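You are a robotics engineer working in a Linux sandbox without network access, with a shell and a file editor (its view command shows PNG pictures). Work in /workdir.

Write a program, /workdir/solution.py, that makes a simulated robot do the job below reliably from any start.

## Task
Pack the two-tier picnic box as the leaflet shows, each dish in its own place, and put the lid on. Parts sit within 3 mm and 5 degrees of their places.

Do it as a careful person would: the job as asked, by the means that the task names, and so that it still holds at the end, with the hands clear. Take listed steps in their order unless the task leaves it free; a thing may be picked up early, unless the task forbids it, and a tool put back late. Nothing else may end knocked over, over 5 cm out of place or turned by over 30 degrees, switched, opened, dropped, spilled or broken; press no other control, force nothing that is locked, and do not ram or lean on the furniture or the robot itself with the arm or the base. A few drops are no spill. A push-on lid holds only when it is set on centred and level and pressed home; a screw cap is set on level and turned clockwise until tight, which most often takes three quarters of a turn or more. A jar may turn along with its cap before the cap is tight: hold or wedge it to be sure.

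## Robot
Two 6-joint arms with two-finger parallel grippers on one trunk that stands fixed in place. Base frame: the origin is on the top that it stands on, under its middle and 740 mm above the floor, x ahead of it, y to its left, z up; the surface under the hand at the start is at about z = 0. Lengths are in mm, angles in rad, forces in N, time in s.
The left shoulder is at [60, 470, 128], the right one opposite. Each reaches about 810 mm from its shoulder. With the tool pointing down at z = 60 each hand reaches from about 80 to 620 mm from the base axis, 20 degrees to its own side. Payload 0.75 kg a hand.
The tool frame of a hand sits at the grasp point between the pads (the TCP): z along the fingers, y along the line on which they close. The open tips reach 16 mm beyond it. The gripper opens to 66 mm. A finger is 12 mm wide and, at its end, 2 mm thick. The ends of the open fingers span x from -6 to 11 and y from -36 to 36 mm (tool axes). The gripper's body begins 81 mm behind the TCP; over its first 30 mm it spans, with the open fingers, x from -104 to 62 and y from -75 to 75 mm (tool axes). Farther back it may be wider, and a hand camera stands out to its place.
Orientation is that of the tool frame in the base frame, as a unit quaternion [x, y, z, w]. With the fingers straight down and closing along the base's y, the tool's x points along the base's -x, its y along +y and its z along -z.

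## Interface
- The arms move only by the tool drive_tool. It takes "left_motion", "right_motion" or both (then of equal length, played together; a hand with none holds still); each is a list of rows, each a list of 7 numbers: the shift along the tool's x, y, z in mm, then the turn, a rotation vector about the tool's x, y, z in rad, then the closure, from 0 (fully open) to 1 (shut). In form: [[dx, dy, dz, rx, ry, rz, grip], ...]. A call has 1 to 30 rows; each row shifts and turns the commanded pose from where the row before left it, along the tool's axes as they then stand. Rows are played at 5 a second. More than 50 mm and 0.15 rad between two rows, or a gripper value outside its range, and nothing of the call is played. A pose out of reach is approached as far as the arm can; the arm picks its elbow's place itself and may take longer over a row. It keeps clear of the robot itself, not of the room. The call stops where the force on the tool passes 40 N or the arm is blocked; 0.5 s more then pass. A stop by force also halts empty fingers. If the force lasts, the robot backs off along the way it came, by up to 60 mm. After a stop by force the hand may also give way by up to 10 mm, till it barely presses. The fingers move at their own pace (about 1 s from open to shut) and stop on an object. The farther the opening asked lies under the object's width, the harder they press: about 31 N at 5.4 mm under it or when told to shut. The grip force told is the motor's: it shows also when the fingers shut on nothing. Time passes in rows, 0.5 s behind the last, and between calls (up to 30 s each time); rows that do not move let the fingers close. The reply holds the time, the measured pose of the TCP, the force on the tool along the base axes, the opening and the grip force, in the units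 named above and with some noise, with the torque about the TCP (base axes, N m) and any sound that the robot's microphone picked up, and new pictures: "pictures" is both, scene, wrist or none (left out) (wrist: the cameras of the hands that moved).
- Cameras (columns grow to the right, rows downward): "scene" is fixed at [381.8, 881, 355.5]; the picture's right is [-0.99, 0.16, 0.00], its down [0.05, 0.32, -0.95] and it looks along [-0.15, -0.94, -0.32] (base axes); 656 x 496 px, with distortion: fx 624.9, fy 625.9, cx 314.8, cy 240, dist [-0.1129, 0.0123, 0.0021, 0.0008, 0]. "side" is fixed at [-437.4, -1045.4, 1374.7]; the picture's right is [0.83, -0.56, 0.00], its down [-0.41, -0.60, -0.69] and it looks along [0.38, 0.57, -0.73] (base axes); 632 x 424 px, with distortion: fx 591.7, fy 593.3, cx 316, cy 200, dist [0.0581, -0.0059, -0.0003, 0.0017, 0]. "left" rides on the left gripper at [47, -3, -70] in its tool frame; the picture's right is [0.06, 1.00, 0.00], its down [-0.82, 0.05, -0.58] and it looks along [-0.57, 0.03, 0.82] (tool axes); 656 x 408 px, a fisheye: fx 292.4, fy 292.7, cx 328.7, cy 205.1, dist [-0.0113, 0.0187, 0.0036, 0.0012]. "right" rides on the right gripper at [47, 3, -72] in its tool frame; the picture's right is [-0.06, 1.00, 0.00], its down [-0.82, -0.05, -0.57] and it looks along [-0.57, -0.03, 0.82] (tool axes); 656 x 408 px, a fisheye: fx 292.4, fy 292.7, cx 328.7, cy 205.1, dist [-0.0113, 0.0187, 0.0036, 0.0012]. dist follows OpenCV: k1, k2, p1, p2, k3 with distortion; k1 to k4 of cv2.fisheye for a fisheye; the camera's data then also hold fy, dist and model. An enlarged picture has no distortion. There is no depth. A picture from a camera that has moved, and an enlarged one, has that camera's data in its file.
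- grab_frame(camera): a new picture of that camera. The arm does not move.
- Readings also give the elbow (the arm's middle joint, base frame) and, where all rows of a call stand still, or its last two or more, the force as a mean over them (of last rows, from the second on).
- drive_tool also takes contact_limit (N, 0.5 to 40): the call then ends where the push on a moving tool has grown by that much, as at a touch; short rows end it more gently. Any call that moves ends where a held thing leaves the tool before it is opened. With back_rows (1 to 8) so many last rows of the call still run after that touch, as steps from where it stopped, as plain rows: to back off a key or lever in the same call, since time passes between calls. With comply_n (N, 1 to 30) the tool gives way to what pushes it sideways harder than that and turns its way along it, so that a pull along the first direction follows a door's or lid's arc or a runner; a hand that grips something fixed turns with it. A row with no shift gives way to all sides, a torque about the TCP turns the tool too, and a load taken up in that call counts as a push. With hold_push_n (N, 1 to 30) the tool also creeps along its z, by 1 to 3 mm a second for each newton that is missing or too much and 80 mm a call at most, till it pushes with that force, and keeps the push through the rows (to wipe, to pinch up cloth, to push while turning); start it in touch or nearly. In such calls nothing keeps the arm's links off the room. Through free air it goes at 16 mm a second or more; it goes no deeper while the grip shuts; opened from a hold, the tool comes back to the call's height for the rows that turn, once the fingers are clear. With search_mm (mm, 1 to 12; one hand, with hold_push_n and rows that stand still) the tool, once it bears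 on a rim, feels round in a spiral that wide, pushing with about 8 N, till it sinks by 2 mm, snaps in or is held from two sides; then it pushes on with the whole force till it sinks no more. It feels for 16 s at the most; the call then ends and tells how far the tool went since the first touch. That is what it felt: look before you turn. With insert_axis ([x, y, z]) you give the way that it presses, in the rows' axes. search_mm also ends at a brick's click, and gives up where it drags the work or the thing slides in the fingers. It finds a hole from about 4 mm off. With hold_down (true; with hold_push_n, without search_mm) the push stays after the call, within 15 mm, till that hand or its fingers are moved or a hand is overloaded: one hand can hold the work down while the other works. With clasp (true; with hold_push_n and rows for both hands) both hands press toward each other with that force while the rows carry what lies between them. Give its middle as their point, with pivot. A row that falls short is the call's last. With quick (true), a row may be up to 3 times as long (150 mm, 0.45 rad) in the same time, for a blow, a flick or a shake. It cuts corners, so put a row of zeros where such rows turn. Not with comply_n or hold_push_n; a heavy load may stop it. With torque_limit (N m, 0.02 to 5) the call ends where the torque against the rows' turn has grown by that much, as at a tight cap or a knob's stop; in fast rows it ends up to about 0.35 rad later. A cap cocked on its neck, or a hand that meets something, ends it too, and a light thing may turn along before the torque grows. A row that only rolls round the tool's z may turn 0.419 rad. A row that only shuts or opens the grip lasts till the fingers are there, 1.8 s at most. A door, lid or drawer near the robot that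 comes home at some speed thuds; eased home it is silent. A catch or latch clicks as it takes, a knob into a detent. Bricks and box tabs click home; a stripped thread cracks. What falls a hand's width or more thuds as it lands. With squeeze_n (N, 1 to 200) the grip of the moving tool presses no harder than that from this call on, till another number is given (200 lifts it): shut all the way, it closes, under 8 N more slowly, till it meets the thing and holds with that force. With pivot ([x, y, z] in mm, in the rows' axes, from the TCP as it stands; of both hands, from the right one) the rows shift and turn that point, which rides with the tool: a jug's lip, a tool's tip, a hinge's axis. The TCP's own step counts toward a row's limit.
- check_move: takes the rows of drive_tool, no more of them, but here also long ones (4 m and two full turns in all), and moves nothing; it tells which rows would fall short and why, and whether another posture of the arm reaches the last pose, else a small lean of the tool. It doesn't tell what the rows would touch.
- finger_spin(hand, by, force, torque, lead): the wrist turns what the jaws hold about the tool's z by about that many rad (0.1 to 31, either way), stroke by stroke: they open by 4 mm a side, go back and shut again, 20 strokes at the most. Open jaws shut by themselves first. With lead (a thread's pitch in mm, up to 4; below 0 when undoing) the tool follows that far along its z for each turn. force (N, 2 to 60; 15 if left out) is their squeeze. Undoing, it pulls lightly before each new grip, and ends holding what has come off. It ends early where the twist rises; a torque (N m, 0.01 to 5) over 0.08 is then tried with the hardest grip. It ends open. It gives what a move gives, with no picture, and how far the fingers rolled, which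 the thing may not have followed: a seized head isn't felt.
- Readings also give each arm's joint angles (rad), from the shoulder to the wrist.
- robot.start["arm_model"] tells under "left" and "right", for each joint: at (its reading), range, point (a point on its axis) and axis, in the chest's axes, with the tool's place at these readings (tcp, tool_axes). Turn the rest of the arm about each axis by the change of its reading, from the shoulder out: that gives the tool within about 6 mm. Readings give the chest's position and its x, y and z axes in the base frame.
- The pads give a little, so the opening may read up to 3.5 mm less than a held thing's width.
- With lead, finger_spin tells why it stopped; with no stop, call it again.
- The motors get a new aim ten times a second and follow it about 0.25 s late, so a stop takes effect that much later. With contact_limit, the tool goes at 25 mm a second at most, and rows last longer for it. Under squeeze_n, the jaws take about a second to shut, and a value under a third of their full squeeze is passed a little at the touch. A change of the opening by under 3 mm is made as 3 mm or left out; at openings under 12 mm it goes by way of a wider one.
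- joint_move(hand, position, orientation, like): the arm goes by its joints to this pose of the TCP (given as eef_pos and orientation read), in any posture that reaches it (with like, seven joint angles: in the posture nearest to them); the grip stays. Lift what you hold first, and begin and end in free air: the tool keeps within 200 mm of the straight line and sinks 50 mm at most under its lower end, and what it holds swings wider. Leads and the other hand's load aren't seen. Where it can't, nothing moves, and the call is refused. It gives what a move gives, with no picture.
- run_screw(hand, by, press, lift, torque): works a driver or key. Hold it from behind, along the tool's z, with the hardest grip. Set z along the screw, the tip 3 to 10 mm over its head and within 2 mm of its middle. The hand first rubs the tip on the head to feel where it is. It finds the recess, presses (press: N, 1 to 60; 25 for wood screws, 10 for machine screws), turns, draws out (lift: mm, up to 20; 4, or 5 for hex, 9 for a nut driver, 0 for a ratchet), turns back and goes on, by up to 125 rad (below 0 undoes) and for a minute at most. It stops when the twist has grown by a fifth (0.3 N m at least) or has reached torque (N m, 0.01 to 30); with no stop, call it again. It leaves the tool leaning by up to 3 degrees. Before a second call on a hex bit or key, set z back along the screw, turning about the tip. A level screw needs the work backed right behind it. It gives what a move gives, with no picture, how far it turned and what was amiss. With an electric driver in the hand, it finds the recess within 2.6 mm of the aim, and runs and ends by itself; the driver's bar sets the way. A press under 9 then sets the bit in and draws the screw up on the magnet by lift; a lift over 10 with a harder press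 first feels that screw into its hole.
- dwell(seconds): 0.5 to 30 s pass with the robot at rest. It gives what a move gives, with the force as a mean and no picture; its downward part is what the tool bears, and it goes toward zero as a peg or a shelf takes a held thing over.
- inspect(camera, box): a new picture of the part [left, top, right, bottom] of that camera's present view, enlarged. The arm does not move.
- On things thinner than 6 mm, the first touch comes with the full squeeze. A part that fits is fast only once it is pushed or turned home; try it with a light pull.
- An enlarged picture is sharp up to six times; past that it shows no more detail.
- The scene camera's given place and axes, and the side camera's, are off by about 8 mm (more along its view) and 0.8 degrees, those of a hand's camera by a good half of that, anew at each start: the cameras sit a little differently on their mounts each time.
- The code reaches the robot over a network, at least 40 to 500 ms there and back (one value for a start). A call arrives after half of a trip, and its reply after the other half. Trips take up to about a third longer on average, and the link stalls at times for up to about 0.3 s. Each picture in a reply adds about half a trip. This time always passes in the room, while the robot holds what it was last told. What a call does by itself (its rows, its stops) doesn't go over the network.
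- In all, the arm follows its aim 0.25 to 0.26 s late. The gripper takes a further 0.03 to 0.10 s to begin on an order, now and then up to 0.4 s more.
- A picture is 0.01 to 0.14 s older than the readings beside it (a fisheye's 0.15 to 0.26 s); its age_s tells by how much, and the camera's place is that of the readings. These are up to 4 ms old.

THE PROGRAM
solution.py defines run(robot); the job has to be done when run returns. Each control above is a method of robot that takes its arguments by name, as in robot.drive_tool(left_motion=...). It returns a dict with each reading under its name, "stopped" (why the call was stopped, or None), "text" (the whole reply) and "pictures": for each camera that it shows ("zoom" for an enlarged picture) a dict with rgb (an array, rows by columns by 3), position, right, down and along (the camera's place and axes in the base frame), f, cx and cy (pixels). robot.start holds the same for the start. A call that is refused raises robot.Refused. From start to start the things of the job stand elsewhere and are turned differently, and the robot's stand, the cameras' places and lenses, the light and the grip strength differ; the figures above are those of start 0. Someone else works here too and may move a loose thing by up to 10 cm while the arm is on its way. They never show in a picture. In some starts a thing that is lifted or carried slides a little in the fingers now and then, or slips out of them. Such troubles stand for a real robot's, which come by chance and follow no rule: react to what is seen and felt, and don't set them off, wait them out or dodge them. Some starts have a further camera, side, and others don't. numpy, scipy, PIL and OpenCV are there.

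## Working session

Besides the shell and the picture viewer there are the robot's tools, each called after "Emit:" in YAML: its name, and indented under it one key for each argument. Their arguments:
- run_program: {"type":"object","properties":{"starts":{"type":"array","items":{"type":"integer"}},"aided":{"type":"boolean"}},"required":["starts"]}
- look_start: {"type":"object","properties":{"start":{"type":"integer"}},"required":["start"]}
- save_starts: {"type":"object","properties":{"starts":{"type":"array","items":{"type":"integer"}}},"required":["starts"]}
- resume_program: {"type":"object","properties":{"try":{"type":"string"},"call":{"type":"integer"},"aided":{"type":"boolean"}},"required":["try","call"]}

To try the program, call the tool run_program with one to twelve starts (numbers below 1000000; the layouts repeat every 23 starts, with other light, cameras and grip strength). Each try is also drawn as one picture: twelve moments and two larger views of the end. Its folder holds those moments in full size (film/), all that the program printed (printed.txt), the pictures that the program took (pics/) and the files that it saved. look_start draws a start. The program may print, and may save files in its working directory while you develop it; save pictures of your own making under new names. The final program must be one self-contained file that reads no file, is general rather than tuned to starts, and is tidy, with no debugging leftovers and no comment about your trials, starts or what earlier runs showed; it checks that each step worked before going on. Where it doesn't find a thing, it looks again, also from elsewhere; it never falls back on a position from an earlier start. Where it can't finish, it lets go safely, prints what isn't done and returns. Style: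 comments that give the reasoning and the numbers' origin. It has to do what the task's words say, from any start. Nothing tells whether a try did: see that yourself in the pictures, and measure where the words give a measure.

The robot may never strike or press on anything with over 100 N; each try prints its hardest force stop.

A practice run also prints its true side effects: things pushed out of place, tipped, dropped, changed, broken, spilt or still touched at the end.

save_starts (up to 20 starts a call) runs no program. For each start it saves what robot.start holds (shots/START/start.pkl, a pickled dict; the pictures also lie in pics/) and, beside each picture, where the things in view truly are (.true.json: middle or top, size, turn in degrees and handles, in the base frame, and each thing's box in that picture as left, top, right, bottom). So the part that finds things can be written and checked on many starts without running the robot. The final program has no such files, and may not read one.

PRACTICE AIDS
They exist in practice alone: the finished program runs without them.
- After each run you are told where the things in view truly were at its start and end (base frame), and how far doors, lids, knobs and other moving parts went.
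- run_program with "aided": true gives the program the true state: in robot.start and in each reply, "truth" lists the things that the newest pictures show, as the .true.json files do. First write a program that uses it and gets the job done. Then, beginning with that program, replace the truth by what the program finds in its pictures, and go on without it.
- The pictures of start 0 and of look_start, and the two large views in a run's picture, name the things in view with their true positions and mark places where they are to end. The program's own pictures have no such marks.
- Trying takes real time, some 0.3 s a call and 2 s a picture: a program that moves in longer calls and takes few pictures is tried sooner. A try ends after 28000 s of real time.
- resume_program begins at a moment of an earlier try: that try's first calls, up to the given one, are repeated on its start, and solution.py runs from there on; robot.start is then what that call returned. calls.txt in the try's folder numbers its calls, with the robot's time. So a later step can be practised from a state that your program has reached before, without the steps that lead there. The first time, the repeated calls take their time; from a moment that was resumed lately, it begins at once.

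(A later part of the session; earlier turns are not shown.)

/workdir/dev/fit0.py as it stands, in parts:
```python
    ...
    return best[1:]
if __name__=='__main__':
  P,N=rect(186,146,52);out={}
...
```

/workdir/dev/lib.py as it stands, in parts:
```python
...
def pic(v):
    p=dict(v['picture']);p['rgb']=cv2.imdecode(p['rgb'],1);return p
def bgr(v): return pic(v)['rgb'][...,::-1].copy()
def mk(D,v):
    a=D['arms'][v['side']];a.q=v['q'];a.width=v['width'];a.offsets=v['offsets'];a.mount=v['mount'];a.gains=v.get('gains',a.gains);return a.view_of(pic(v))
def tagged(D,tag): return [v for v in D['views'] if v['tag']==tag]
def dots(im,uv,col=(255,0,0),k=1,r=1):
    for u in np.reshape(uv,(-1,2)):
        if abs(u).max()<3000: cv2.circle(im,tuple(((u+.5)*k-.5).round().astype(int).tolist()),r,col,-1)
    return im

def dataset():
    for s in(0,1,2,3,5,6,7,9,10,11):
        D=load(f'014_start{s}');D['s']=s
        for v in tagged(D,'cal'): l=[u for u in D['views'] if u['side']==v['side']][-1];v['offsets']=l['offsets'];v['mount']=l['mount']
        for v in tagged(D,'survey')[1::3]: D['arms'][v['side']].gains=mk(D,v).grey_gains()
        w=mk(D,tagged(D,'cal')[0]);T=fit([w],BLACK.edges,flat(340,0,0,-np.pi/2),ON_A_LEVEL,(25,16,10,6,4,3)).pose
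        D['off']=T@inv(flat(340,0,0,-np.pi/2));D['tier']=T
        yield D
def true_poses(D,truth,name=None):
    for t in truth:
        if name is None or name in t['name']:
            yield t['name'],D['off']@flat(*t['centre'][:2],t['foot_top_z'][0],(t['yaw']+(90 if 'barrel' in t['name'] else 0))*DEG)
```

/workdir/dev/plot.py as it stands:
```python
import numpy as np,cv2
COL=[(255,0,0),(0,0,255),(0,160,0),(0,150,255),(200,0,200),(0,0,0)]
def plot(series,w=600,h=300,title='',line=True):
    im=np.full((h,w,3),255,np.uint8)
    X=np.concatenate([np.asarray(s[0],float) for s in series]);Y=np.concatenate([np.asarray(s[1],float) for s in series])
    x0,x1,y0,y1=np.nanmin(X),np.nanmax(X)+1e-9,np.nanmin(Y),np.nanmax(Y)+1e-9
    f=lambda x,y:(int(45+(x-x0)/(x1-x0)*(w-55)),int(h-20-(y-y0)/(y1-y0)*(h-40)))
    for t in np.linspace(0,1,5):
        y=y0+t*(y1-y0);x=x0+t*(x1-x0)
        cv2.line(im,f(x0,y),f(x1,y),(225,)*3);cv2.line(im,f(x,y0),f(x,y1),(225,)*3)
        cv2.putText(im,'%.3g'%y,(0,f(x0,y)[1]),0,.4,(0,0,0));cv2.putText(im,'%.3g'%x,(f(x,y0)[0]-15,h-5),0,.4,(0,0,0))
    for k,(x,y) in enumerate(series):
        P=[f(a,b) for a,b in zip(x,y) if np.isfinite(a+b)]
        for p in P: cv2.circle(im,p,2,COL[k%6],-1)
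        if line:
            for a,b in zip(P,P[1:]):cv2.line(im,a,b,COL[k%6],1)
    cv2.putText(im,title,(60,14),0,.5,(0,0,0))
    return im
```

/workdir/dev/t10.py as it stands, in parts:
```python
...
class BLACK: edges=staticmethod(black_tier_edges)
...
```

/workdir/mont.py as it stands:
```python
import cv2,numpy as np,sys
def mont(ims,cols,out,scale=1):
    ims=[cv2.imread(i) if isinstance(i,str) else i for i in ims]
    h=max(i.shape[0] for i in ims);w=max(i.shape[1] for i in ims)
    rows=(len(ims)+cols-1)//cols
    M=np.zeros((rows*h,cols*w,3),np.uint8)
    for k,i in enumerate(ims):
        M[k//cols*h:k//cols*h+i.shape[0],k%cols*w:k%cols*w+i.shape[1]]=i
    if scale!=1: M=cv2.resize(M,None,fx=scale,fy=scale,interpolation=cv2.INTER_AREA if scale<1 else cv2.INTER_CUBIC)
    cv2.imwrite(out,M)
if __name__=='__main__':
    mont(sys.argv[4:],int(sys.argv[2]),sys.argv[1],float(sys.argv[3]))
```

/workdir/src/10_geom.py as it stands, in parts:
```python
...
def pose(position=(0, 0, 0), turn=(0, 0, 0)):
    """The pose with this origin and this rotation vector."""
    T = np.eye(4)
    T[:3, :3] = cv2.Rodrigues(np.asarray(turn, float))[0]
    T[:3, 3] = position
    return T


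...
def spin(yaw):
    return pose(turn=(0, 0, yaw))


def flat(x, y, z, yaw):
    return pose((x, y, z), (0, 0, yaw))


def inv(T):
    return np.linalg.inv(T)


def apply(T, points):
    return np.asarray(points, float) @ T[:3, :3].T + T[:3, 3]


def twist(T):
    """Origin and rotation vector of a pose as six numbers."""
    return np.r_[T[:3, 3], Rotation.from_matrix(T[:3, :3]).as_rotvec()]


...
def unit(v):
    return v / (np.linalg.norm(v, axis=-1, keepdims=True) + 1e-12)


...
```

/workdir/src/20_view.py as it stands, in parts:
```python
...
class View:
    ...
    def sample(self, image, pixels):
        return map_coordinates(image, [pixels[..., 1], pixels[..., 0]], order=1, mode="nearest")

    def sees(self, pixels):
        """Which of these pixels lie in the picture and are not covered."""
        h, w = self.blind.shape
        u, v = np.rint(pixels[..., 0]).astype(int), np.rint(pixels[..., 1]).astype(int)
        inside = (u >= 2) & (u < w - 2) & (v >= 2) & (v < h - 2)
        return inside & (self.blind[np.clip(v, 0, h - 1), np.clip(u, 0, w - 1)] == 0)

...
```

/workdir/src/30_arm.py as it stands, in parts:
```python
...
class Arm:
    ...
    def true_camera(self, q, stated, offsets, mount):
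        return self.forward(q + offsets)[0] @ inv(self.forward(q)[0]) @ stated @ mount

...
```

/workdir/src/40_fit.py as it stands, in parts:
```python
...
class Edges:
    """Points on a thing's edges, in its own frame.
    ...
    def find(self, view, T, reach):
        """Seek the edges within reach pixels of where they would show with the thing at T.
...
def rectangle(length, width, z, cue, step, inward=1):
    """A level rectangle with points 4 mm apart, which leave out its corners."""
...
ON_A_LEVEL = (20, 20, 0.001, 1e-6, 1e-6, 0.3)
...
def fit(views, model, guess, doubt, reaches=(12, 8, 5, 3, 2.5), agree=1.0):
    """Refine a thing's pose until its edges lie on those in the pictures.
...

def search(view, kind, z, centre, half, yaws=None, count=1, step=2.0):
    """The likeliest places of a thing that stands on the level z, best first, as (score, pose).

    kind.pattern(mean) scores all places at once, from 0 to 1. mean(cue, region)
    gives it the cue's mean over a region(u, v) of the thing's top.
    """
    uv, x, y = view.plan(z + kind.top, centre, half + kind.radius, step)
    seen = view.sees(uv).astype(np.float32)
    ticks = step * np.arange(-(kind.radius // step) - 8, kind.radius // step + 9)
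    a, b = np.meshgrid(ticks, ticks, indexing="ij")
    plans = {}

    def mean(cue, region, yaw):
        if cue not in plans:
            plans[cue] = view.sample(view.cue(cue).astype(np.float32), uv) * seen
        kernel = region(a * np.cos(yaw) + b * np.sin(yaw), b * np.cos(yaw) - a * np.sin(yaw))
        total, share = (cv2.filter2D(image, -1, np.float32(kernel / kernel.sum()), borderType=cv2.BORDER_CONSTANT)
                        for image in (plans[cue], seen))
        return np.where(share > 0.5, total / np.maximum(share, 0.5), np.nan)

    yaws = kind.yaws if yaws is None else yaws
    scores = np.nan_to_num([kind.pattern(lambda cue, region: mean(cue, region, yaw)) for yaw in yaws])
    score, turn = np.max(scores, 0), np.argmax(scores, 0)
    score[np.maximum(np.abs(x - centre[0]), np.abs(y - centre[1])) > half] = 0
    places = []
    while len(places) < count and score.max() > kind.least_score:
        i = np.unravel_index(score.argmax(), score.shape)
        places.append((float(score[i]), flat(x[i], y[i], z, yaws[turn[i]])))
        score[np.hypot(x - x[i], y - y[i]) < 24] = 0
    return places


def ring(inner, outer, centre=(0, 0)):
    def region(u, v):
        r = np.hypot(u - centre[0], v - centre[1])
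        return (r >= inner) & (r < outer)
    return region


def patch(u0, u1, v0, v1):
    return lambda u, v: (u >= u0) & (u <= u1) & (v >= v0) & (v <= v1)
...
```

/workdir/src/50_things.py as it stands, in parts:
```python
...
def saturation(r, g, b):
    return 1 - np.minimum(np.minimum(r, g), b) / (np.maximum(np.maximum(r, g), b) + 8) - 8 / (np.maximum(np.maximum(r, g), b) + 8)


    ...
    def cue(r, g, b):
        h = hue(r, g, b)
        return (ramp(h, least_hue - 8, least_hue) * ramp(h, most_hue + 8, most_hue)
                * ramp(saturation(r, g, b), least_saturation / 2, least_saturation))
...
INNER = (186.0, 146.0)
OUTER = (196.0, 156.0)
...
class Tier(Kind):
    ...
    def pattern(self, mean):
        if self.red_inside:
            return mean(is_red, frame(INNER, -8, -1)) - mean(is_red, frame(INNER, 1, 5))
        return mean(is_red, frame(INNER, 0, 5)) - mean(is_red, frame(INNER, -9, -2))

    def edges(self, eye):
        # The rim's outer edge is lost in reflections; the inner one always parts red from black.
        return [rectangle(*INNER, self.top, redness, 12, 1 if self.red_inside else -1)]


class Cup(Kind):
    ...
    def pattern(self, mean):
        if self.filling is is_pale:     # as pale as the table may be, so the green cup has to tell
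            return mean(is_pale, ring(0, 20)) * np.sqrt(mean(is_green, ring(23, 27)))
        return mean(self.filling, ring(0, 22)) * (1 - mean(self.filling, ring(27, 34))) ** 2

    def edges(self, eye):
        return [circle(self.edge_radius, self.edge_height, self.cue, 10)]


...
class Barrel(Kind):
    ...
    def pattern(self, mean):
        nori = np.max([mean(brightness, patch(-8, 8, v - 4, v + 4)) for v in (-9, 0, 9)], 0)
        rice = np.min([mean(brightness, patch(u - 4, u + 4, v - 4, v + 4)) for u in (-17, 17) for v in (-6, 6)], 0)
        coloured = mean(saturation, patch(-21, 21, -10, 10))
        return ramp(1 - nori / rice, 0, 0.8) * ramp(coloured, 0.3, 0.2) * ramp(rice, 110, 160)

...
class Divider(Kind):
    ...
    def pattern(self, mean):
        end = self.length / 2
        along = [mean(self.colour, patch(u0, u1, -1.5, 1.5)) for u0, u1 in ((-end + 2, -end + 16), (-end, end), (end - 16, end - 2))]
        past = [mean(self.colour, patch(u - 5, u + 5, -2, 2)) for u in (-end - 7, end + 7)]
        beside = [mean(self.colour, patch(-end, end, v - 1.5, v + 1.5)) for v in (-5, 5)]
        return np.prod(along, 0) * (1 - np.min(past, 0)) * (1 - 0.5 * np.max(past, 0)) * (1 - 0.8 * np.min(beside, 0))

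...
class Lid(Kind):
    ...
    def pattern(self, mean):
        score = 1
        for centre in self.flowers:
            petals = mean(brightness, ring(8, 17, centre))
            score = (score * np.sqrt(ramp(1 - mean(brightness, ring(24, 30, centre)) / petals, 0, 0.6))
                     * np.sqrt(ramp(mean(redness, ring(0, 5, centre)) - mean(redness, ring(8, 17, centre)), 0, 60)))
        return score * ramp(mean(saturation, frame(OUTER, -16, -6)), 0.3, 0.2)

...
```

```bash
cd /workdir && kill -- -$(cat /tmp/bash_jobs.1000/76831494850b/pid); python3 - <<'E'
p='/workdir/src/40_fit.py';s=open(p).read()
s=s[:s.index('def search(')]+'''def search(view, kind, z, centre, half, yaws=None, count=1, step=2.0):
    """The likeliest places of a thing that stands on the level z, best first, as (score, pose).

    kind.pattern(mean) scores all places at once, from 0 to 1. mean(cue, points)
    gives it the cue's mean over these points of the thing's top.
    """
    border, size = int(kind.radius / step) + 9, 2 * int(half / step) + 1
    ticks = step * (np.arange(size + 2 * border) - border - size // 2)
    x, y = np.meshgrid(centre[0] + ticks, centre[1] + ticks, indexing="ij")
    pixels = view.pixels(np.stack([x, y, np.full_like(x, z + kind.top)], -1))
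    seen = view.sees(pixels)
    plans = {}

    def mean(cue, points, yaw):
        if cue not in plans:
            plans[cue] = np.float32([view.sample(view.cue(cue), pixels) * seen, seen])
        total = np.zeros((2, size, size), np.float32)
        for i, j in np.rint(points @ spin(yaw)[:2, :2].T / step).astype(int) + border:
            total += plans[cue][:, i:i + size, j:j + size]
        return np.where(total[1] > len(points) / 2, total[0] / np.maximum(total[1], 1), np.nan)

    yaws = kind.yaws if yaws is None else yaws
    scores = np.nan_to_num([kind.pattern(lambda cue, points: mean(cue, points, yaw)) for yaw in yaws])
    score, turn = np.max(scores, 0), np.argmax(scores, 0)
    x, y = x[border:-border, border:-border], y[border:-border, border:-border]
    places = []
    while len(places) < count and score.max() > kind.least_score:
        i = np.unravel_index(score.argmax(), score.shape)
        places.append((float(score[i]), flat(x[i], y[i], z, yaws[turn[i]])))
        score[np.hypot(x - x[i], y - y[i]) < 24] = 0
    return places


def ring(inner, outer, centre=(0, 0), count=40):
    """Points spread evenly over a ring, each a golden angle on from the last."""
    radius, angle = np.sqrt(np.linspace(inner ** 2, outer ** 2, count)), 2.39996 * np.arange(count)
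    return np.stack([radius * np.cos(angle), radius * np.sin(angle)], 1) + centre


def patch(u, v, half_u, half_v, counts=(3, 3)):
    return np.array([(u + a, v + b) for a in np.linspace(-half_u, half_u, counts[0])
                     for b in np.linspace(-half_v, half_v, counts[1])])


def frame(size, outside):
    """Points round a rectangle, this far outside it."""
    return rectangle(size[0] + 2 * outside, size[1] + 2 * outside, 0, None, None).points[::4, :2]
'''
open(p,'w').write(s)
p='/workdir/src/50_things.py';s=open(p).read()
s=s.replace("frame(INNER, -8, -1)) - mean(is_red, frame(INNER, 1, 5))","frame(INNER, -4)) - mean(is_red, frame(INNER, 3))").replace("frame(INNER, 0, 5)) - mean(is_red, frame(INNER, -9, -2))","frame(INNER, 2.5)) - mean(is_red, frame(INNER, -5))").replace("frame(OUTER, -16, -6)","frame(OUTER, -10)")
s=s.replace("patch(-8, 8, v - 4, v + 4)","patch(0, v, 7, 4)").replace("patch(u - 4, u + 4, v - 4, v + 4)","patch(u, v, 3.5, 4)").replace("patch(-21, 21, -10, 10)","patch(0, 0, 20, 9, (5, 3))")
s=s.replace("[mean(self.colour, patch(u0, u1, -1.5, 1.5)) for u0, u1 in ((-end + 2, -end + 16), (-end, end), (end - 16, end - 2))]","[mean(self.colour, patch(u, 0, half, 0, (8, 1))) for u, half in ((9 - end, 7), (0, end - 20), (end - 9, 7))]")
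s=s.replace("patch(u - 5, u + 5, -2, 2)","patch(u, 0, 4, 0, (4, 1))").replace("patch(-end, end, v - 1.5, v + 1.5)","patch(0, v, end, 0, (16, 1))")
s=s.replace("    return 1 - np.minimum(np.minimum(r, g), b) / (np.maximum(np.maximum(r, g), b) + 8) - 8 / (np.maximum(np.maximum(r, g), b) + 8)\n","    high = np.maximum(np.maximum(r, g), b)\n    return (high - np.minimum(np.minimum(r, g), b)) / (high + 8)\n")
open(p,'w').write(s)
E
time timeout 500 python3 dev/t11.py
```

```text
('black bean cup', False) n 10 t0.0 score [0.95 0.98 0.99] share [0.5  0.61 0.66] err [-0.28 -0.11  0.  ] [0.74 0.47 0.  ] false 3 [(0.51, np.float64(0.18), 9, [318.0, -151.0]), (0.38, np.float64(0.16), 11, [249.0, -187.0])]
('black bean cup', True) n 10 t0.0 score [0.72 0.87 0.94] share [0.52 0.6  0.73] err [-0.41  0.75  0.  ] [2.39 2.76 0.  ] false 38 [(0.71, np.float64(0.25), 3, [315.0, -148.0]), (0.69, np.float64(0.56), 11, [188.0, -144.0])]
('black lid', False) n 10 t0.2 score [0.14 0.37 0.45] share [0.25 0.51 0.54] err [ 0.53  1.18 -0.44] [1.5  1.29 0.25] false 0 []
('black lid', True) n 10 t0.5 score [0.23 0.31 0.46] share [0.35 0.47 0.57] err [-0.51  0.49 -0.4 ] [1.04 1.61 0.28] false 7 [(0.16, np.float64(0.31), 5, [351.0, 407.0]), (0.15, np.float64(0.38), 5, [333.0, 233.0])]
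('carrot salad cup', False) n 10 t0.0 score [0.94 0.97 0.99] share [0.44 0.47 0.52] err [ 0.13 -0.1   0.  ] [0.86 0.92 0.  ] false 0 []
('carrot salad cup', True) n 10 t0.0 score [0.8  0.96 0.99] share [0.77 0.95 1.  ] err [0.58 0.25 0.  ] [1.31 1.29 0.  ] false 22 [(0.59, np.float64(0.29), 7, [204.0, -4.0]), (0.57, np.float64(0.28), 5, [195.0, -3.0])]
('green bean cup', False) n 10 t0.0 score [0.98 0.98 0.98] share [0.48 0.54 0.77] err [-0.53  0.02  0.  ] [0.63 1.05 0.  ] false 0 []
('green bean cup', True) n 10 t0.0 score [0.92 0.96 0.98] share [1. 1. 1.] err [-0.28 -0.41  0.  ] [1.3  1.45 0.  ] false 2 [(0.41, np.float64(1.0), 5, [103.0, -255.0]), (0.39, np.float64(1.0), 1, [122.0, -254.0])]
('green divider', False) n 10 t0.1 score [0.81 0.93 0.98] share [0.57 0.81 0.91] err [-0.12  0.28 -0.15] [1.15 0.51 0.28] false 0 []
('green divider', True) n 10 t0.2 score [0.95 0.95 0.99] share [0.57 0.65 0.92] err [ 0.29  0.05 -0.13] [0.89 0.32 0.32] false 2 [(0.39, np.float64(0.15), 6, [100.0, -144.0]), (0.33, np.float64(0.14), 6, [92.0, -118.0])]
('long gold divider', False) n 10 t0.1 score [0.57 0.85 0.95] share [0.57 0.69 0.84] err [-0.01  0.67 -0.16] [1.15 0.4  0.28] false 0 []
('long gold divider', True) n 8 t0.2 score [0.41 0.82 0.88] share [0.56 0.71 0.8 ] err [ 0.32  0.52 -0.12] [1.08 0.47 0.32] false 0 []
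('potato salad cup', False) n 10 t0.0 score [0.47 0.56 0.61] share [0.54 0.56 0.75] err [-0.59 -0.01  0.  ] [1.3  0.92 0.  ] false 5 [(0.42, np.float64(0.11), 0, [182.0, -288.0]), (0.33, np.float64(0.13), 9, [255.0, -302.0])]
('potato salad cup', True) n 10 t0.0 score [0.36 0.43 0.51] share [0.85 0.91 0.96] err [-0.79 -0.4   0.  ] [1.85 0.97 0.  ] false 30 [(0.56, np.float64(0.19), 3, [163.0, -319.0]), (0.51, np.float64(0.12), 2, [182.0, -320.0])]
('red tier', False) n 8 t0.2 score [0.37 0.5  0.8 ] share [0.55 0.57 0.67] err [-0.69 -0.6  -0.03] [0.44 0.76 0.37] false 12 [(0.59, np.float64(0.54), 5, [320.0, -245.0]), (0.58, np.float64(0.55), 0, [333.0, -266.0])]
('red tier', True) n 7 t0.2 score [0.43 0.53 0.66] share [0.64 0.66 0.69] err [-0.91 -0.59  0.11] [0.5  1.27 0.35] false 48 [(0.67, np.float64(0.6), 9, [363.0, -167.0]), (0.61, np.float64(0.6), 9, [410.0, -239.0])]
('rice barrel', False) n 20 t0.0 score [0.58 0.66 0.74] share [0.29 0.36 0.39] err [ 0.89 -0.26  0.9 ] [1.44 0.69 1.89] false 37 [(0.65, np.float64(0.26), 5, [366.0, 342.0]), (0.61, np.float64(0.17), 11, [366.0, 324.0])]
('rice barrel', True) n 28 t0.1 score [0.29 0.4  0.52] share [0.41 0.5  0.55] err [ 0.34 -0.18  0.76] [2.23 0.86 2.16] false 67 [(0.84, np.float64(0.25), 5, [364.0, 340.0]), (0.82, np.float64(0.27), 5, [352.0, 226.0])]
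('short gold divider', False) n 10 t0.1 score [0.68 0.75 0.93] share [0.65 0.68 0.7 ] err [-0.19  0.64 -0.16] [0.87 0.36 0.28] false 29 [(0.78, np.float64(0.64), 11, [150.0, 6.0]), (0.6, np.float64(0.48), 7, [170.0, 34.0])]
('short gold divider', True) n 0 t0.2 false 16 [(0.59, np.float64(0.51), 9, [173.0, -7.0]), (0.53, np.float64(0.66), 11, [150.0, 6.0])]
('sushi roll', False) n 20 t0.0 score [0.46 0.71 0.77] share [0.62 1.   1.  ] err [-0.07 -0.1   0.  ] [0.96 0.78 0.  ] false 0 []
('sushi roll', True) n 30 t0.0 score [0.17 0.31 0.46] share [0.38 0.46 0.62] err [ 0.82 -0.    0.  ] [1.46 1.59 0.  ] false 0 []bash: kill: (-2706) - No such process

real	0m46.050s
user	0m45.866s
sys	0m0.352s
```

```bash
cd /workdir && cat >> dev/lib.py <<'E'
def overlay(w,im,model,T,k=3,half=None,reach=3,centre=None):
    im=cv2.resize(im,None,fx=k,fy=k,interpolation=cv2.INTER_CUBIC);U=[]
    for e in model(apply(inv(T),w.pose[:3,3])):
        f,n,iv,ok=e.find(w,T,reach);u=w.pixels(apply(T,e.points));good=ok&(np.abs(((f-u)*n).sum(1))<1)
        dots(im,u[good],(0,255,0),k);dots(im,u[~good&iv],(255,0,0),k);dots(im,f[ok&~good],(0,255,255),k);U.append(u)
    if half:
        c=(np.vstack(U).mean(0) if centre is None else np.array(centre))*k;im=cv2.getRectSubPix(im,tuple(int(2*h*k) for h in np.broadcast_to(half,2)),tuple(map(float,c)))
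    return im
E
cat > dev/t12.py <<'E'
exec(open('dev/lib.py').read())
K={k.name:k for k in(RED,POTATO,CARROT,BLACK_BEAN,GREEN_BEAN,ROLL,BARREL)};K['black lid']=LID
A=[];B=[]
for D in dataset():
    if D['s'] not in(1,5):continue
    for name,k in K.items():
        v=tagged(D,name)[0];w=mk(D,v)
        g=min([g for n,g in true_poses(D,v['truth']) if n==name],key=lambda g:np.linalg.norm(g[:2,3]-w.pose[:2,3]))
        f=fit([w],k.edges,g,ON_A_LEVEL,(8,5,3,2.5))
        if k in(RED,LID):A.append(overlay(w,bgr(v),k.edges,f.pose,2,(200,140),centre=(330,140)))
        else:B.append(overlay(w,bgr(v),k.edges,f.pose,3,52))
mont(A[:2],2,'v/a.png');mont(B,6,'v/b.png');mont(['v/a.png','v/b.png'],1,'v/a.png')
E
python3 dev/t12.py
```

```text
(no output)
```

View /workdir/v/a.png

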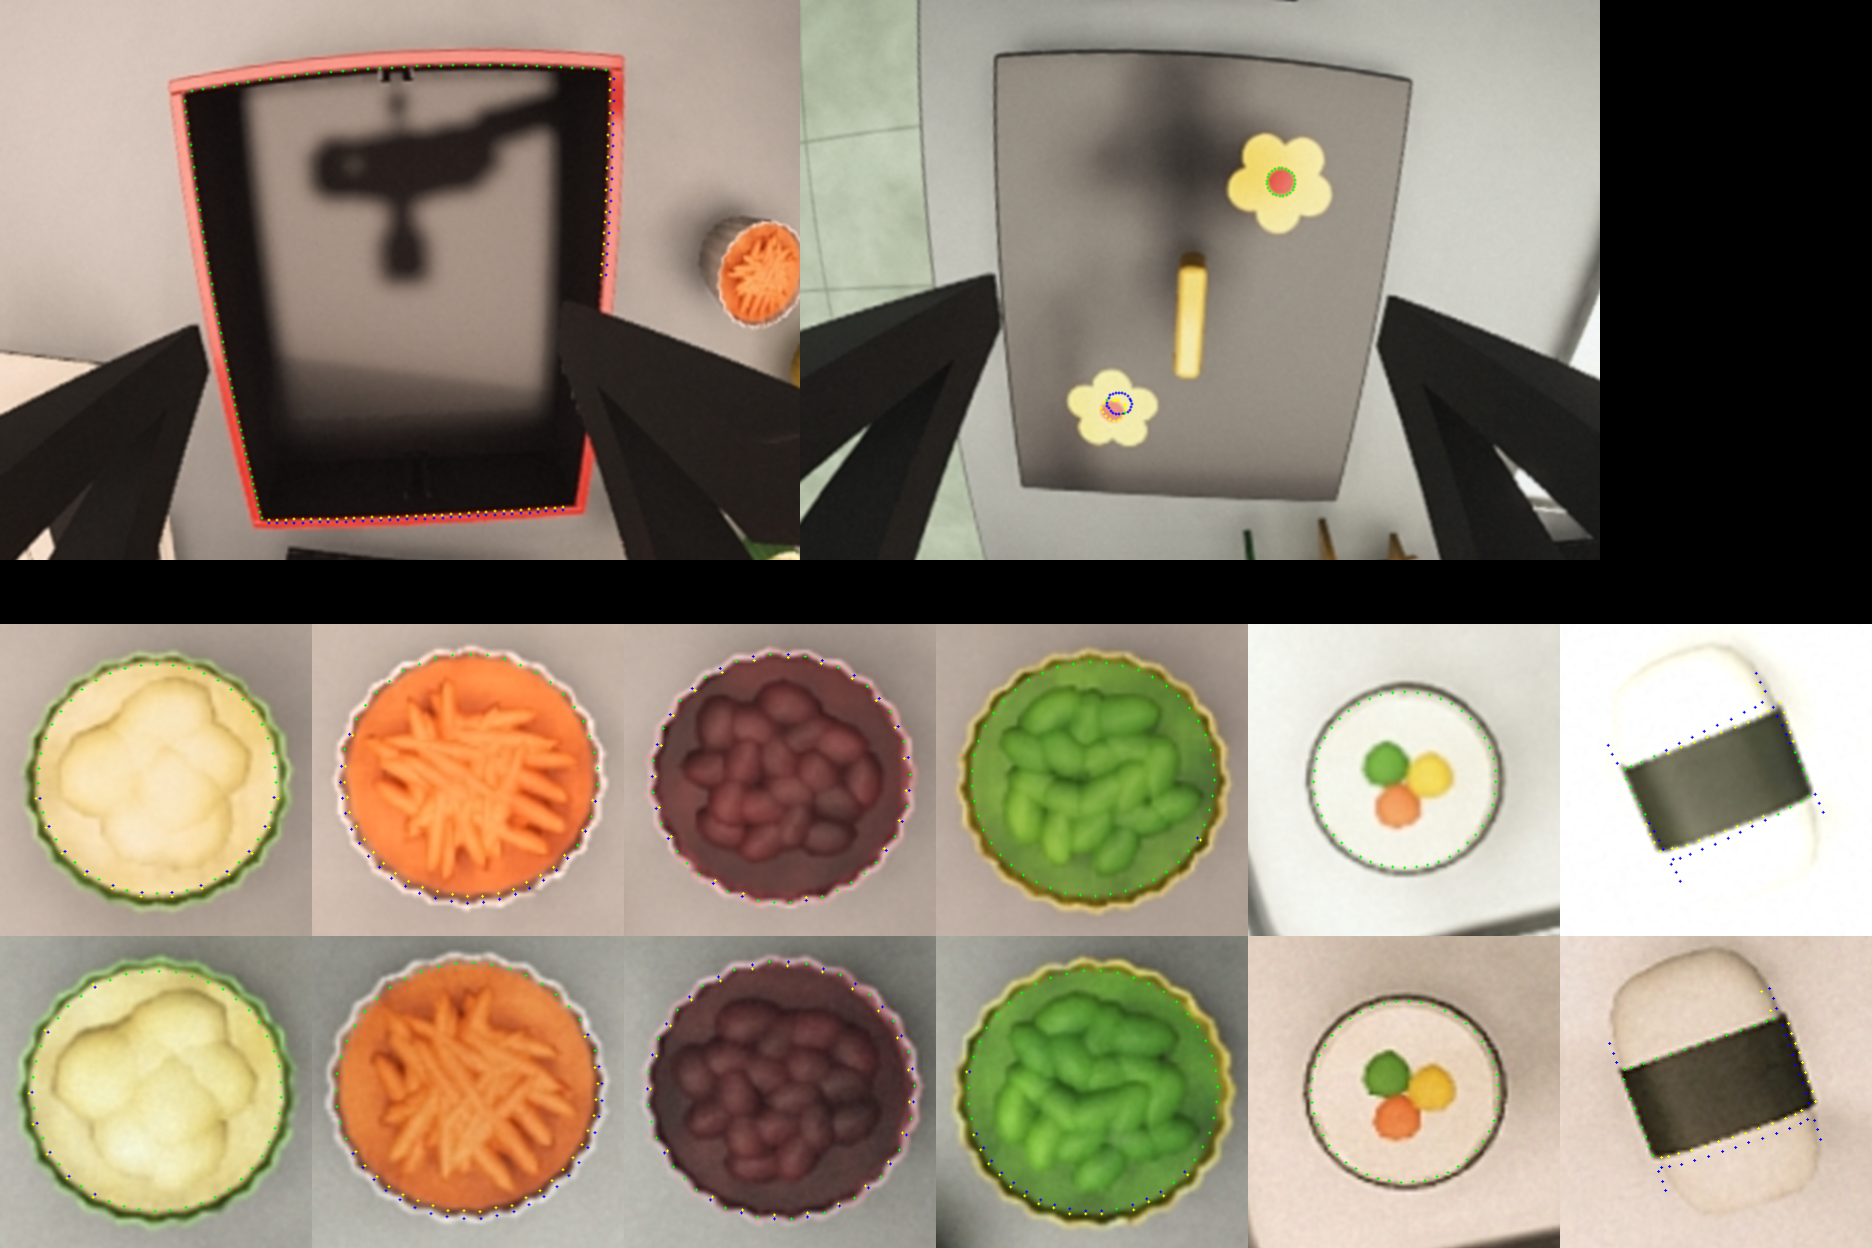

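```bash
cd /workdir && cat > dev/t13.py <<'E'
exec(open('dev/lib.py').read())
def gfit(w,model,T,p0,free,reach=3):
    # pose dofs 'free' + model params
    x=np.r_[np.zeros(len(free)),p0]
    def un(x):
        d=np.zeros(6);d[free]=x[:len(free)];return T@pose(d[:3],d[3:]*.01),x[len(free):]
    for r_ in(6,reach,reach):
        G,p=un(x);eye=apply(inv(G),w.pose[:3,3]);M=[e.find(w,G,r_) for e in model(eye,p)]
        def res(x):
            G,p=un(x);return np.concatenate([(((f-w.pixels(apply(G,e.points)))*n).sum(1))[ok] for e,(f,n,iv,ok) in zip(model(eye,p),M)])
        s=least_squares(res,x,loss='cauchy',f_scale=r_/3);x=s.x
    return un(x),np.median(abs(s.fun))
def lin(w,v,gam):
    g=D['arms'][v['side']].gains
    w.rgb=cv2.GaussianBlur(((np.minimum(pic(v)['rgb']*g,255*g.min())/255)**gam*255).astype(np.float32),(0,0),.7);w.cues={};return w
def rect(z,inw):
    e=rectangle(*INNER,z,redness,5,inw)
    return lambda eye,p:[Edges(e.points*[p[0]/186,p[1]/146,1],e.along,e.upward,e.cue,e.step)]
if __name__=='__main__':
  for D in dataset():
    out=[]
    for gam in(1,2.2):
        b=[]
        for v in tagged(D,'cal'):
            if v['side']=='right':
                (G,p),r=gfit(lin(mk(D,v),v,gam),rect(52,1),D['tier'],[186,146],[0,1,5]);b.append([*p,r])
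        v=tagged(D,'red tier')[0];g=next(true_poses(D,v['truth'],'red'))[1]
        (G,p),r=gfit(lin(mk(D,v),v,gam),rect(58,-1),g,[186,146],[0,1,5])
        out+=[np.mean(b,0),np.r_[p,r]]
    print(D['s'],*out)
E
python3 dev/t13.py
```

```text
0 [185.98 146.13   0.1 ] [184.98 145.19   0.17] [186.1  146.25   0.24] [186.11 146.53   0.08]
1 [185.91 146.13   0.09] [184.03 144.25   0.14] [186.17 146.25   0.25] [185.25 145.74   0.07]
2 [185.95 146.08   0.11] [182.65 143.08   0.19] [186.47 146.49   0.23] [183.76 144.35   0.12]
3 [185.99 146.08   0.1 ] [184.28 144.15   0.24] [186.03 146.14   0.26] [185.26 145.46   0.16]
5 [178.88 146.09   0.11] [183.54 144.35   0.11] [186.42 146.52   0.22] [184.81 145.78   0.1 ]
6 [185.85 146.11   0.1 ] [183.92 143.78   0.22] [186.39 146.41   0.26] [185.27 145.5    0.11]
7 [181.11 146.1    0.12] [184.02 144.15   0.14] [185.76 146.14   0.22] [185.54 145.9    0.09]
9 [181.53 146.13   0.11] [185.41 145.29   0.21] [186.27 146.33   0.28] [186.32 146.47   0.11]
10 [180.29 146.14   0.11] [184.8  144.53   0.14] [186.32 146.29   0.26] [185.8  145.88   0.1 ]
11 [185.4  146.12   0.1 ] [186.22 146.14   0.14] [185.77 145.91   0.28] [187.29 147.34   0.05]
```

```bash
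cd /workdir && cat > dev/t14.py <<'E'
exec(open('dev/lib.py').read())
def run(D,extra):
    A=D['arms'];obs=[]
    for v in D['views']:
        w=mk(D,v)
        for name,k in(('b',BLACK),('r',RED)):
            if name=='b' and v['tag'] not in('cal','survey','long gold divider'):continue
            if name=='r' and not(v['side']=='right' and v['tag'] in('red tier','survey')):continue
            G=D['tier'] if name=='b' else next(true_poses(D,D['start']['truth']+v['truth'],'red'))[1]
            if name=='r': G0=G
            f=fit([w],k.edges,G,(3,3,3,.01,.01,.01),(8,5,3,3));e=k.edges(0)[0];fo,n,iv,ok=e.find(w,f.pose,3)
            ok&=abs(((fo-w.pixels(apply(f.pose,e.points)))*n).sum(1))<1
            if ok.sum()>50: obs.append((name,A[v['side']],w,e.points[ok],fo[ok],n[ok],w.focal.copy(),v['tag']))
    sd=np.r_[[.02,.01,.01,.05,.05,.05,4,4,4,.008,.008,.008]*2,[10,10,.1]*2,extra]
    def res(x,split=False):
        p=x*sd;r=[]
        for name,a,w,P,fo,n,foc,_ in obs:
            k=p[:12] if a.side=='left' else p[12:24];T=D['tier']@flat(*p[24:26],0,p[26]) if name=='b' else G0@flat(*p[27:29],0,p[29])
            w.pose=pose((0,0,p[30]),(p[31],p[32],0))@a.true_camera(w.q,w.stated,k[:6],pose(k[6:9],k[9:]));w.focal=foc*(1+p[33+(a.side=='left')])
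            r.append(((fo-w.pixels(apply(T,P)))*n).sum(1)-p[35+(name=='r')])
        return r if split else np.concatenate([x]+[k/.6 for k in r])
    s=least_squares(res,np.zeros(37));p=s.x*sd;r=res(s.x,True)
    print(D['s'],len(obs),'rms %.3f'%np.concatenate(r).std(),'red',p[27:29],'base',p[30].round(1),p[31:33]*1e3,'f',p[33:35]*1e3,'bias',p[35:37],'R',p[12:15]*1e3,p[18:21],'L',p[:3]*1e3)
for D in dataset():
    if D['s'] in(0,2,3,5,9,11):
        run(D,[0,0,0,0,0,0,0]);run(D,[0,0,0,0,0,1,1]);run(D,[5,0,0,0,0,1,1]);run(D,[5,.01,.01,.01,.01,1,1])
E
time python3 dev/t14.py
```

```text
0 22 rms 0.410 red [0.08 0.05] base 0.0 [0. 0.] f [0. 0.] bias [0. 0.] R [-25.86   2.98  -7.8 ] [ 6.34 -1.28  6.5 ] L [32.97  5.02  2.75]
0 22 rms 0.354 red [ 0.68 -0.1 ] base 0.0 [ 0. -0.] f [0. 0.] bias [-0.3  -0.62] R [-26.01  -1.92  -1.79] [ 6.12 -1.57  6.91] L [32.58  3.24  4.27]
0 22 rms 0.352 red [ 0.71 -0.06] base 0.9 [ 0. -0.] f [-0.  0.] bias [-0.3  -0.61] R [-26.    -1.46  -0.11] [ 6.13 -1.59  7.05] L [32.53  3.86  5.78]
0 22 rms 0.330 red [ 0.94 -0.42] base 1.9 [ 5.55 -2.55] f [-0.25 -0.29] bias [-0.25 -0.75] R [-25.56   4.6   -3.19] [ 6.26 -1.25  6.85] L [32.2   2.49 12.67]
2 21 rms 0.565 red [-1.32 -1.21] base 0.0 [0. 0.] f [0. 0.] bias [0. 0.] R [-13.42   9.44 -10.14] [-0.24  5.33 -7.22] L [-5.12 -4.75 -3.93]
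2 21 rms 0.544 red [-0.84 -1.31] base -0.0 [0. 0.] f [-0. -0.] bias [-0.27 -0.4 ] R [-13.39   5.7   -5.73] [-0.29  5.1  -6.96] L [-5.41 -6.21 -2.79]
2 21 rms 0.503 red [-0.65 -1.15] base 6.0 [0. 0.] f [ 0. -0.] bias [-0.23 -0.39] R [-13.12   9.26   4.98] [-0.32  5.07 -6.09] L [-5.56 -1.25  6.21]
2 21 rms 0.416 red [-1.81 -0.46] base 3.6 [-12.69   2.8 ] f [-3.04  9.62] bias [-0.3  0. ] R [-13.2   -2.89  12.08] [-0.5   4.57 -4.73] L [-5.44  2.46 -8.26]
3 22 rms 0.446 red [-1.17  1.65] base 0.0 [0. 0.] f [0. 0.] bias [0. 0.] R [ 7.84 10.44 -5.37] [ 0.39 -5.12  1.36] L [26.94  3.56 -5.51]
3 22 rms 0.419 red [-0.67  1.69] base 0.0 [-0. -0.] f [-0.  0.] bias [-0.28 -0.41] R [ 7.76  6.94 -1.41] [ 0.31 -5.41  1.61] L [26.67  2.21 -4.51]
3 22 rms 0.413 red [-0.61  1.82] base 2.0 [ 0. -0.] f [-0.  0.] bias [-0.27 -0.39] R [7.69 8.05 2.24] [ 0.31 -5.55  1.9 ] L [26.57  3.58 -1.36]
3 22 rms 0.402 red [-0.95  1.75] base 1.1 [-3.85 -0.33] f [-0.15 -2.04] bias [-0.33 -0.22] R [7.63 4.6  4.75] [ 0.3  -5.77  2.06] L [26.85  4.8  -5.08]
5 22 rms 0.403 red [-0.6   0.97] base 0.0 [0. 0.] f [0. 0.] bias [0. 0.] R [-25.18  -0.88  -3.2 ] [1.51 4.17 1.16] L [ 5.02  3.88 -2.21]
5 22 rms 0.333 red [0.   0.58] base 0.0 [0. 0.] f [0. 0.] bias [-0.18 -0.77] R [-24.8   -5.93   3.35] [1.31 3.91 1.71] L [ 4.77  3.11 -1.66]
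5 22 rms 0.308 red [0.08 0.59] base 3.3 [ 0. -0.] f [ 0. -0.] bias [-0.16 -0.74] R [-24.66  -4.2    9.41] [1.22 3.79 2.3 ] L [4.73 5.68 3.59]
5 22 rms 0.296 red [-0.26  0.46] base 2.5 [-0.38 -1.97] f [-0.91  6.78] bias [-0.17 -0.67] R [-24.3   -4.15   8.87] [1.28 3.84 2.45] L [4.09 6.1  2.18]
9 23 rms 0.434 red [-0.84 -1.  ] base 0.0 [0. 0.] f [0. 0.] bias [0. 0.] R [ -5.11   3.37 -11.51] [-1.46 -1.57 -2.19] L [-30.46  -5.    -8.77]
9 23 rms 0.410 red [-0.52 -1.27] base -0.0 [0. 0.] f [-0.  0.] bias [-0.17 -0.41] R [-5.08  0.65 -8.18] [-1.56 -1.76 -1.98] L [-30.38  -5.75  -8.28]
9 23 rms 0.406 red [-0.47 -1.24] base 1.6 [0. 0.] f [-0.  0.] bias [-0.15 -0.41] R [-4.99  1.63 -5.37] [-1.67 -1.82 -1.72] L [-30.4   -4.2   -6.15]
9 23 rms 0.396 red [-0.48 -1.  ] base 2.3 [-0.95  2.84] f [0.89 4.25] bias [-0.09 -0.45] R [-5.05  0.71 -4.83] [-1.71 -1.88 -1.88] L [-30.39  -4.04  -7.08]
11 22 rms 0.353 red [-0.57  1.47] base 0.0 [0. 0.] f [0. 0.] bias [0. 0.] R [ 2.64 -5.38 -4.87] [-1.96 -2.35 -3.21] L [-6.27  3.8  -4.11]
11 22 rms 0.321 red [-0.33  1.61] base 0.0 [0. 0.] f [0. 0.] bias [-0.43 -0.01] R [ 2.38 -8.75 -1.67] [-1.95 -2.74 -3.16] L [-6.96  1.78 -2.62]
11 22 rms 0.320 red [-0.32  1.62] base 0.3 [-0.  0.] f [ 0. -0.] bias [-0.43 -0.01] R [ 2.4  -8.58 -1.16] [-1.97 -2.74 -3.11] L [-6.98  2.01 -2.16]
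11 22 rms 0.291 red [0.44 2.22] base 2.6 [2.87 5.2 ] f [-0.51 -7.12] bias [-0.38 -0.24] R [ 1.85 -7.64 -0.66] [-1.95 -2.71 -2.96] L [-6.59  0.25  2.25]
real	0m50.905s
user	1m4.501s
sys	0m0.795s
```

```bash
cd /workdir && cat > dev/t15.py <<'E'
exec(open('dev/lib.py').read())
I=[]
for D in dataset():
    for side in('left','right'):
        V=[v for v in tagged(D,'cal') if v['side']==side];ws=[mk(D,v) for v in V];w=ws[0]
        w.rgb=np.max([x.rgb for x in ws],0);w.blind[:]=0;w.pose=inv(w.tool)@w.pose;w.m=V[0]['mount'];I.append(w)
def model(p):
    E=[]
    for s in(-1,1):
        M=np.array([1,s,1])
        a,b,c=np.array([p[0],33,16.]),np.array([p[1],33,16.]),np.array([p[1],33+p[2],16])
        a2,c2=np.array([p[3],33,-24.]),np.array([p[1]+9,33+p[4],-24.])
        mix=lambda u,v,t:(u+(v-u)*t)*M
        for u,v,t0,t1,up,n in((a,a2,.06,1,(-1,0,0),20),(a,b,.2,.8,(0,0,1),8),(c,c2,.06,1,(1,s,0),20)):
            E.append(Edges(np.linspace(mix(u,v,t0),mix(u,v,t1),n),unit((v-u)*M),up,brightness,15))
    return E
p=np.array([-1.5,9.5,2,-17.3,20.]);X=np.zeros((len(I),6));SD=np.array([.5,.4,1,.002,.004,.004])
for reach in(12,6,3):
    M=[[e.find(w,pose(x[:3],x[3:]),reach) for e in model(p)] for w,x in zip(I,X)]
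    def res(z):
        E=model(z[:5]);r=[z[5:]]
        for w,x,m in zip(I,z[5:].reshape(-1,6)*SD,M):
            T=pose(x[:3],x[3:]);r+=[((f-w.pixels(apply(T,e.points)))*n).sum(1)[ok]*3 for e,(f,n,iv,ok) in zip(E,m)]
        return np.concatenate(r)
    s=least_squares(res,np.r_[p,(X/SD).ravel()],loss='soft_l1',f_scale=2);p=s.x[:5];X=s.x[5:].reshape(-1,6)*SD
    print(p,np.median(abs(s.fun[120:]))/3)
print(np.c_[X*[1,1,1,1e3,1e3,1e3],[w.m[:3,3] for w in I]])
w=I[4];im=w.rgb[...,::-1].astype(np.uint8).copy();cv2.imwrite('v/a.png',overlay(w,im,lambda e:model(p),pose(X[4,:3],X[4,3:]),3)[300:1000,300:1700])
E
time python3 dev/t15.py
```

```text
[-1.88  9.08 -3.08 -7.24 10.37] 0.14675779824822044
[-1.98  8.87 -1.72 -8.87 12.09] 0.13000009362782827
[-1.99  8.87 -1.65 -8.92 12.09] 0.12103602570780782
[[  0.25   0.27  -0.18   0.87 -11.43   7.15   3.11  -2.64 -12.29]
 [ -0.48   0.53   0.6   16.35  -1.13   1.5    6.26  -1.27   7.26]
 [  0.01   0.4   -0.2   -0.84   2.32   1.85   0.38   2.33   1.59]
 [  0.22   0.29   0.24  10.04  -7.     0.36   3.03  -0.58  -5.25]
 [  0.05  -0.09   0.68 -15.55   0.08 -12.71  -7.78   0.46   1.98]
 [  0.05  -0.27   0.34   3.26  -1.68  -1.    -0.15   4.56  -5.01]
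 [ -0.19  -0.54   0.22  -3.76   5.04  -3.88  -1.13   0.37  10.38]
 [  0.08   0.4    0.39   1.63 -10.11  -0.98   0.22  -5.43   2.32]
 [ -0.19   0.15   0.18  -6.48   0.24  -6.41  -3.56   0.71   5.64]
 [ -0.62  -0.03   0.84   6.25  -0.53   8.72   1.44   3.77   2.33]
 [  0.35   0.25  -0.25  -2.17  -3.37  10.96   0.88  -2.27   1.89]
 [  0.03   0.56   0.77  11.46  -7.07  -0.05   4.14   0.44 -12.24]
 [  0.29   0.04  -0.59  -4.71 -10.91   2.28  -0.5   -1.78 -10.3 ]
 [ -0.14   0.52  -0.1    9.81  -0.7    2.76   4.18   2.15   2.12]
 [ -0.07   0.68   0.58  -5.25  -0.99   4.07  -2.49  -2.1    5.97]
 [  0.2   -0.63   0.27  -1.6   -7.96  -3.48  -2.55  -1.57  -2.01]
 [ -0.29   0.13   0.24  -1.16  10.08  -0.88  -1.54   8.21  12.24]
 [  0.04  -0.15  -0.2   -3.37  -5.1    1.75  -3.28   1.55  -5.29]
 [ -0.19  -0.26   0.35 -11.71  -0.51   1.62  -4.89  -2.19   5.05]
 [  0.51  -0.12   0.56  -0.07  -8.83  -2.69  -2.04  -2.36  -3.08]]
real	0m14.512s
user	0m17.522s
sys	0m0.128s
```

View /workdir/v/a.png

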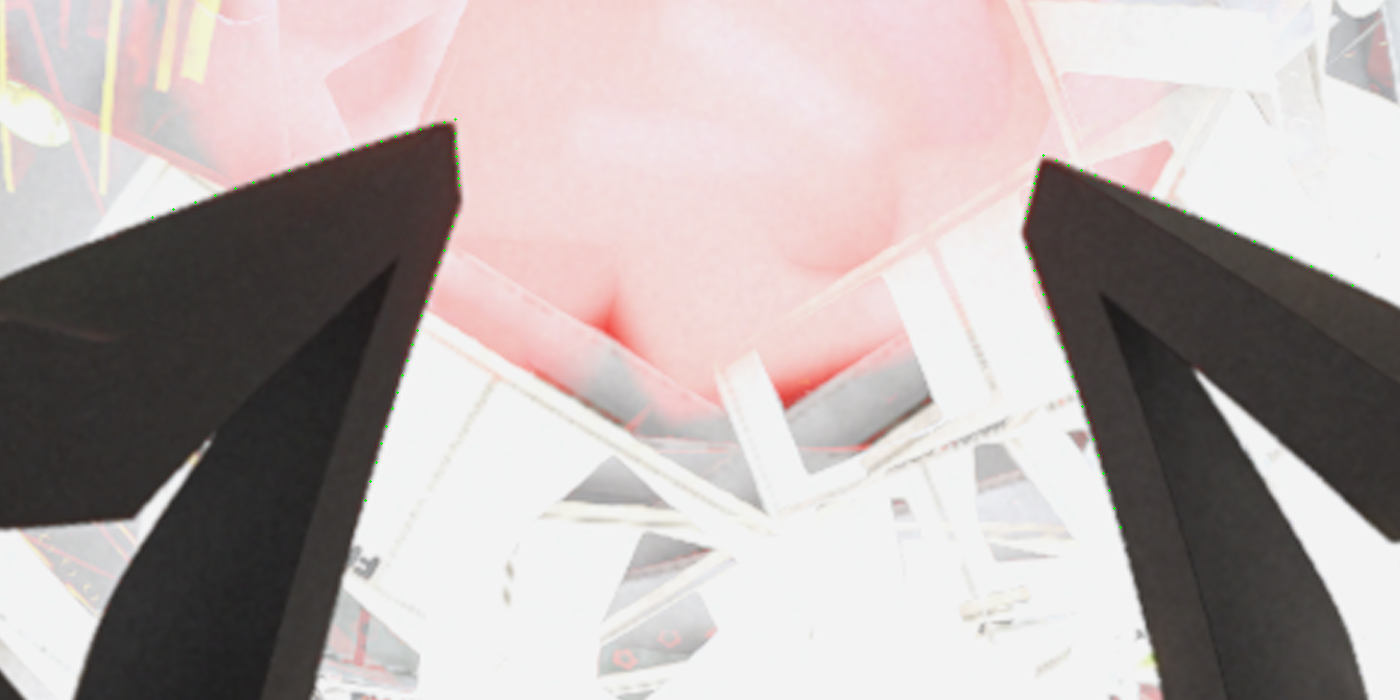

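```bash
cd /workdir && python3 - <<'E'
s=open('dev/t15.py').read()
s=s.replace("a,b,c=np.array([p[0],33,16.]),np.array([p[1],33,16.]),np.array([p[1],33+p[2],16])","a,b,c=np.array([p[0],33+p[5],16.]),np.array([p[1],33+p[5],16.]),np.array([p[1]+p[6],33+p[2],16])")
s=s.replace("np.array([p[3],33,-24.]),np.array([p[1]+9,33+p[4],-24.])","np.array([p[3],33+p[7],-24.]),np.array([p[8],33+p[4],-24.])")
s=s.replace("p=np.array([-1.5,9.5,2,-17.3,20.])","p=np.array([-2,8.9,-1.65,-8.9,12.1,0,0,0,18])").replace("[:5]","[:9]").replace("[5:]","[9:]").replace("(12,6,3)","(6,3)")
s=s.replace("print(np.c_[X*[1,1,1,1e3,1e3,1e3],[w.m[:3,3] for w in I]])","print(np.c_[X*[1,1,1,1e3,1e3,1e3],[twist(w.m)*[1,1,1,1e3,1e3,1e3] for w in I]][:10]);print((X*[1,1,1,1e3,1e3,1e3]).std(0))")
open('dev/t15.py','w').write(s)
E
python3 dev/t15.py
```

```text
[ -1.9    6.79   1.38 -14.22  17.36  -0.12   1.27   2.78  16.53] 0.1057349541805741
[ -1.9    6.41   2.02 -15.05  17.63  -0.11   1.47   3.21  16.4 ] 0.08532331213472759
[[ -0.09   0.27  -0.34   0.54  -3.65   6.67   3.11  -2.64 -12.29   0.67   0.96   1.74]
 [ -0.4    0.08   0.11  -0.02   0.49  -4.01   6.26  -1.27   7.26   7.01  -4.63  -4.61]
 [  0.15   0.49  -0.42   2.06   2.71   2.38   0.38   2.33   1.59   1.86   4.37   1.4 ]
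 [  0.06   0.01   0.03   0.    -0.95  -2.84   3.03  -0.58  -5.25  -1.92   3.06   1.2 ]
 [  0.18   0.35   0.31   1.23   1.51  -7.5   -7.78   0.46   1.98   0.89  -2.46  -1.31]
 [  0.11  -0.41   0.28  -1.17   0.7   -2.44  -0.15   4.56  -5.01  -5.25   2.87   2.5 ]
 [  0.06  -0.43  -0.16  -0.2    3.62  -2.92  -1.13   0.37  10.38  -0.51   3.88   1.91]
 [ -0.18   0.27  -0.06  -2.38  -3.05  -1.65   0.22  -5.43   2.32   4.23   1.64   1.93]
 [ -0.02   0.41  -0.13   2.43  -0.19  -3.9   -3.56   0.71   5.64   0.38  -0.52  -1.33]
 [ -0.45  -0.21   0.65   0.31  -0.25   7.27   1.44   3.77   2.33  -5.68   1.11   0.52]]
[0.2  0.36 0.36 1.89 2.02 4.89]
```

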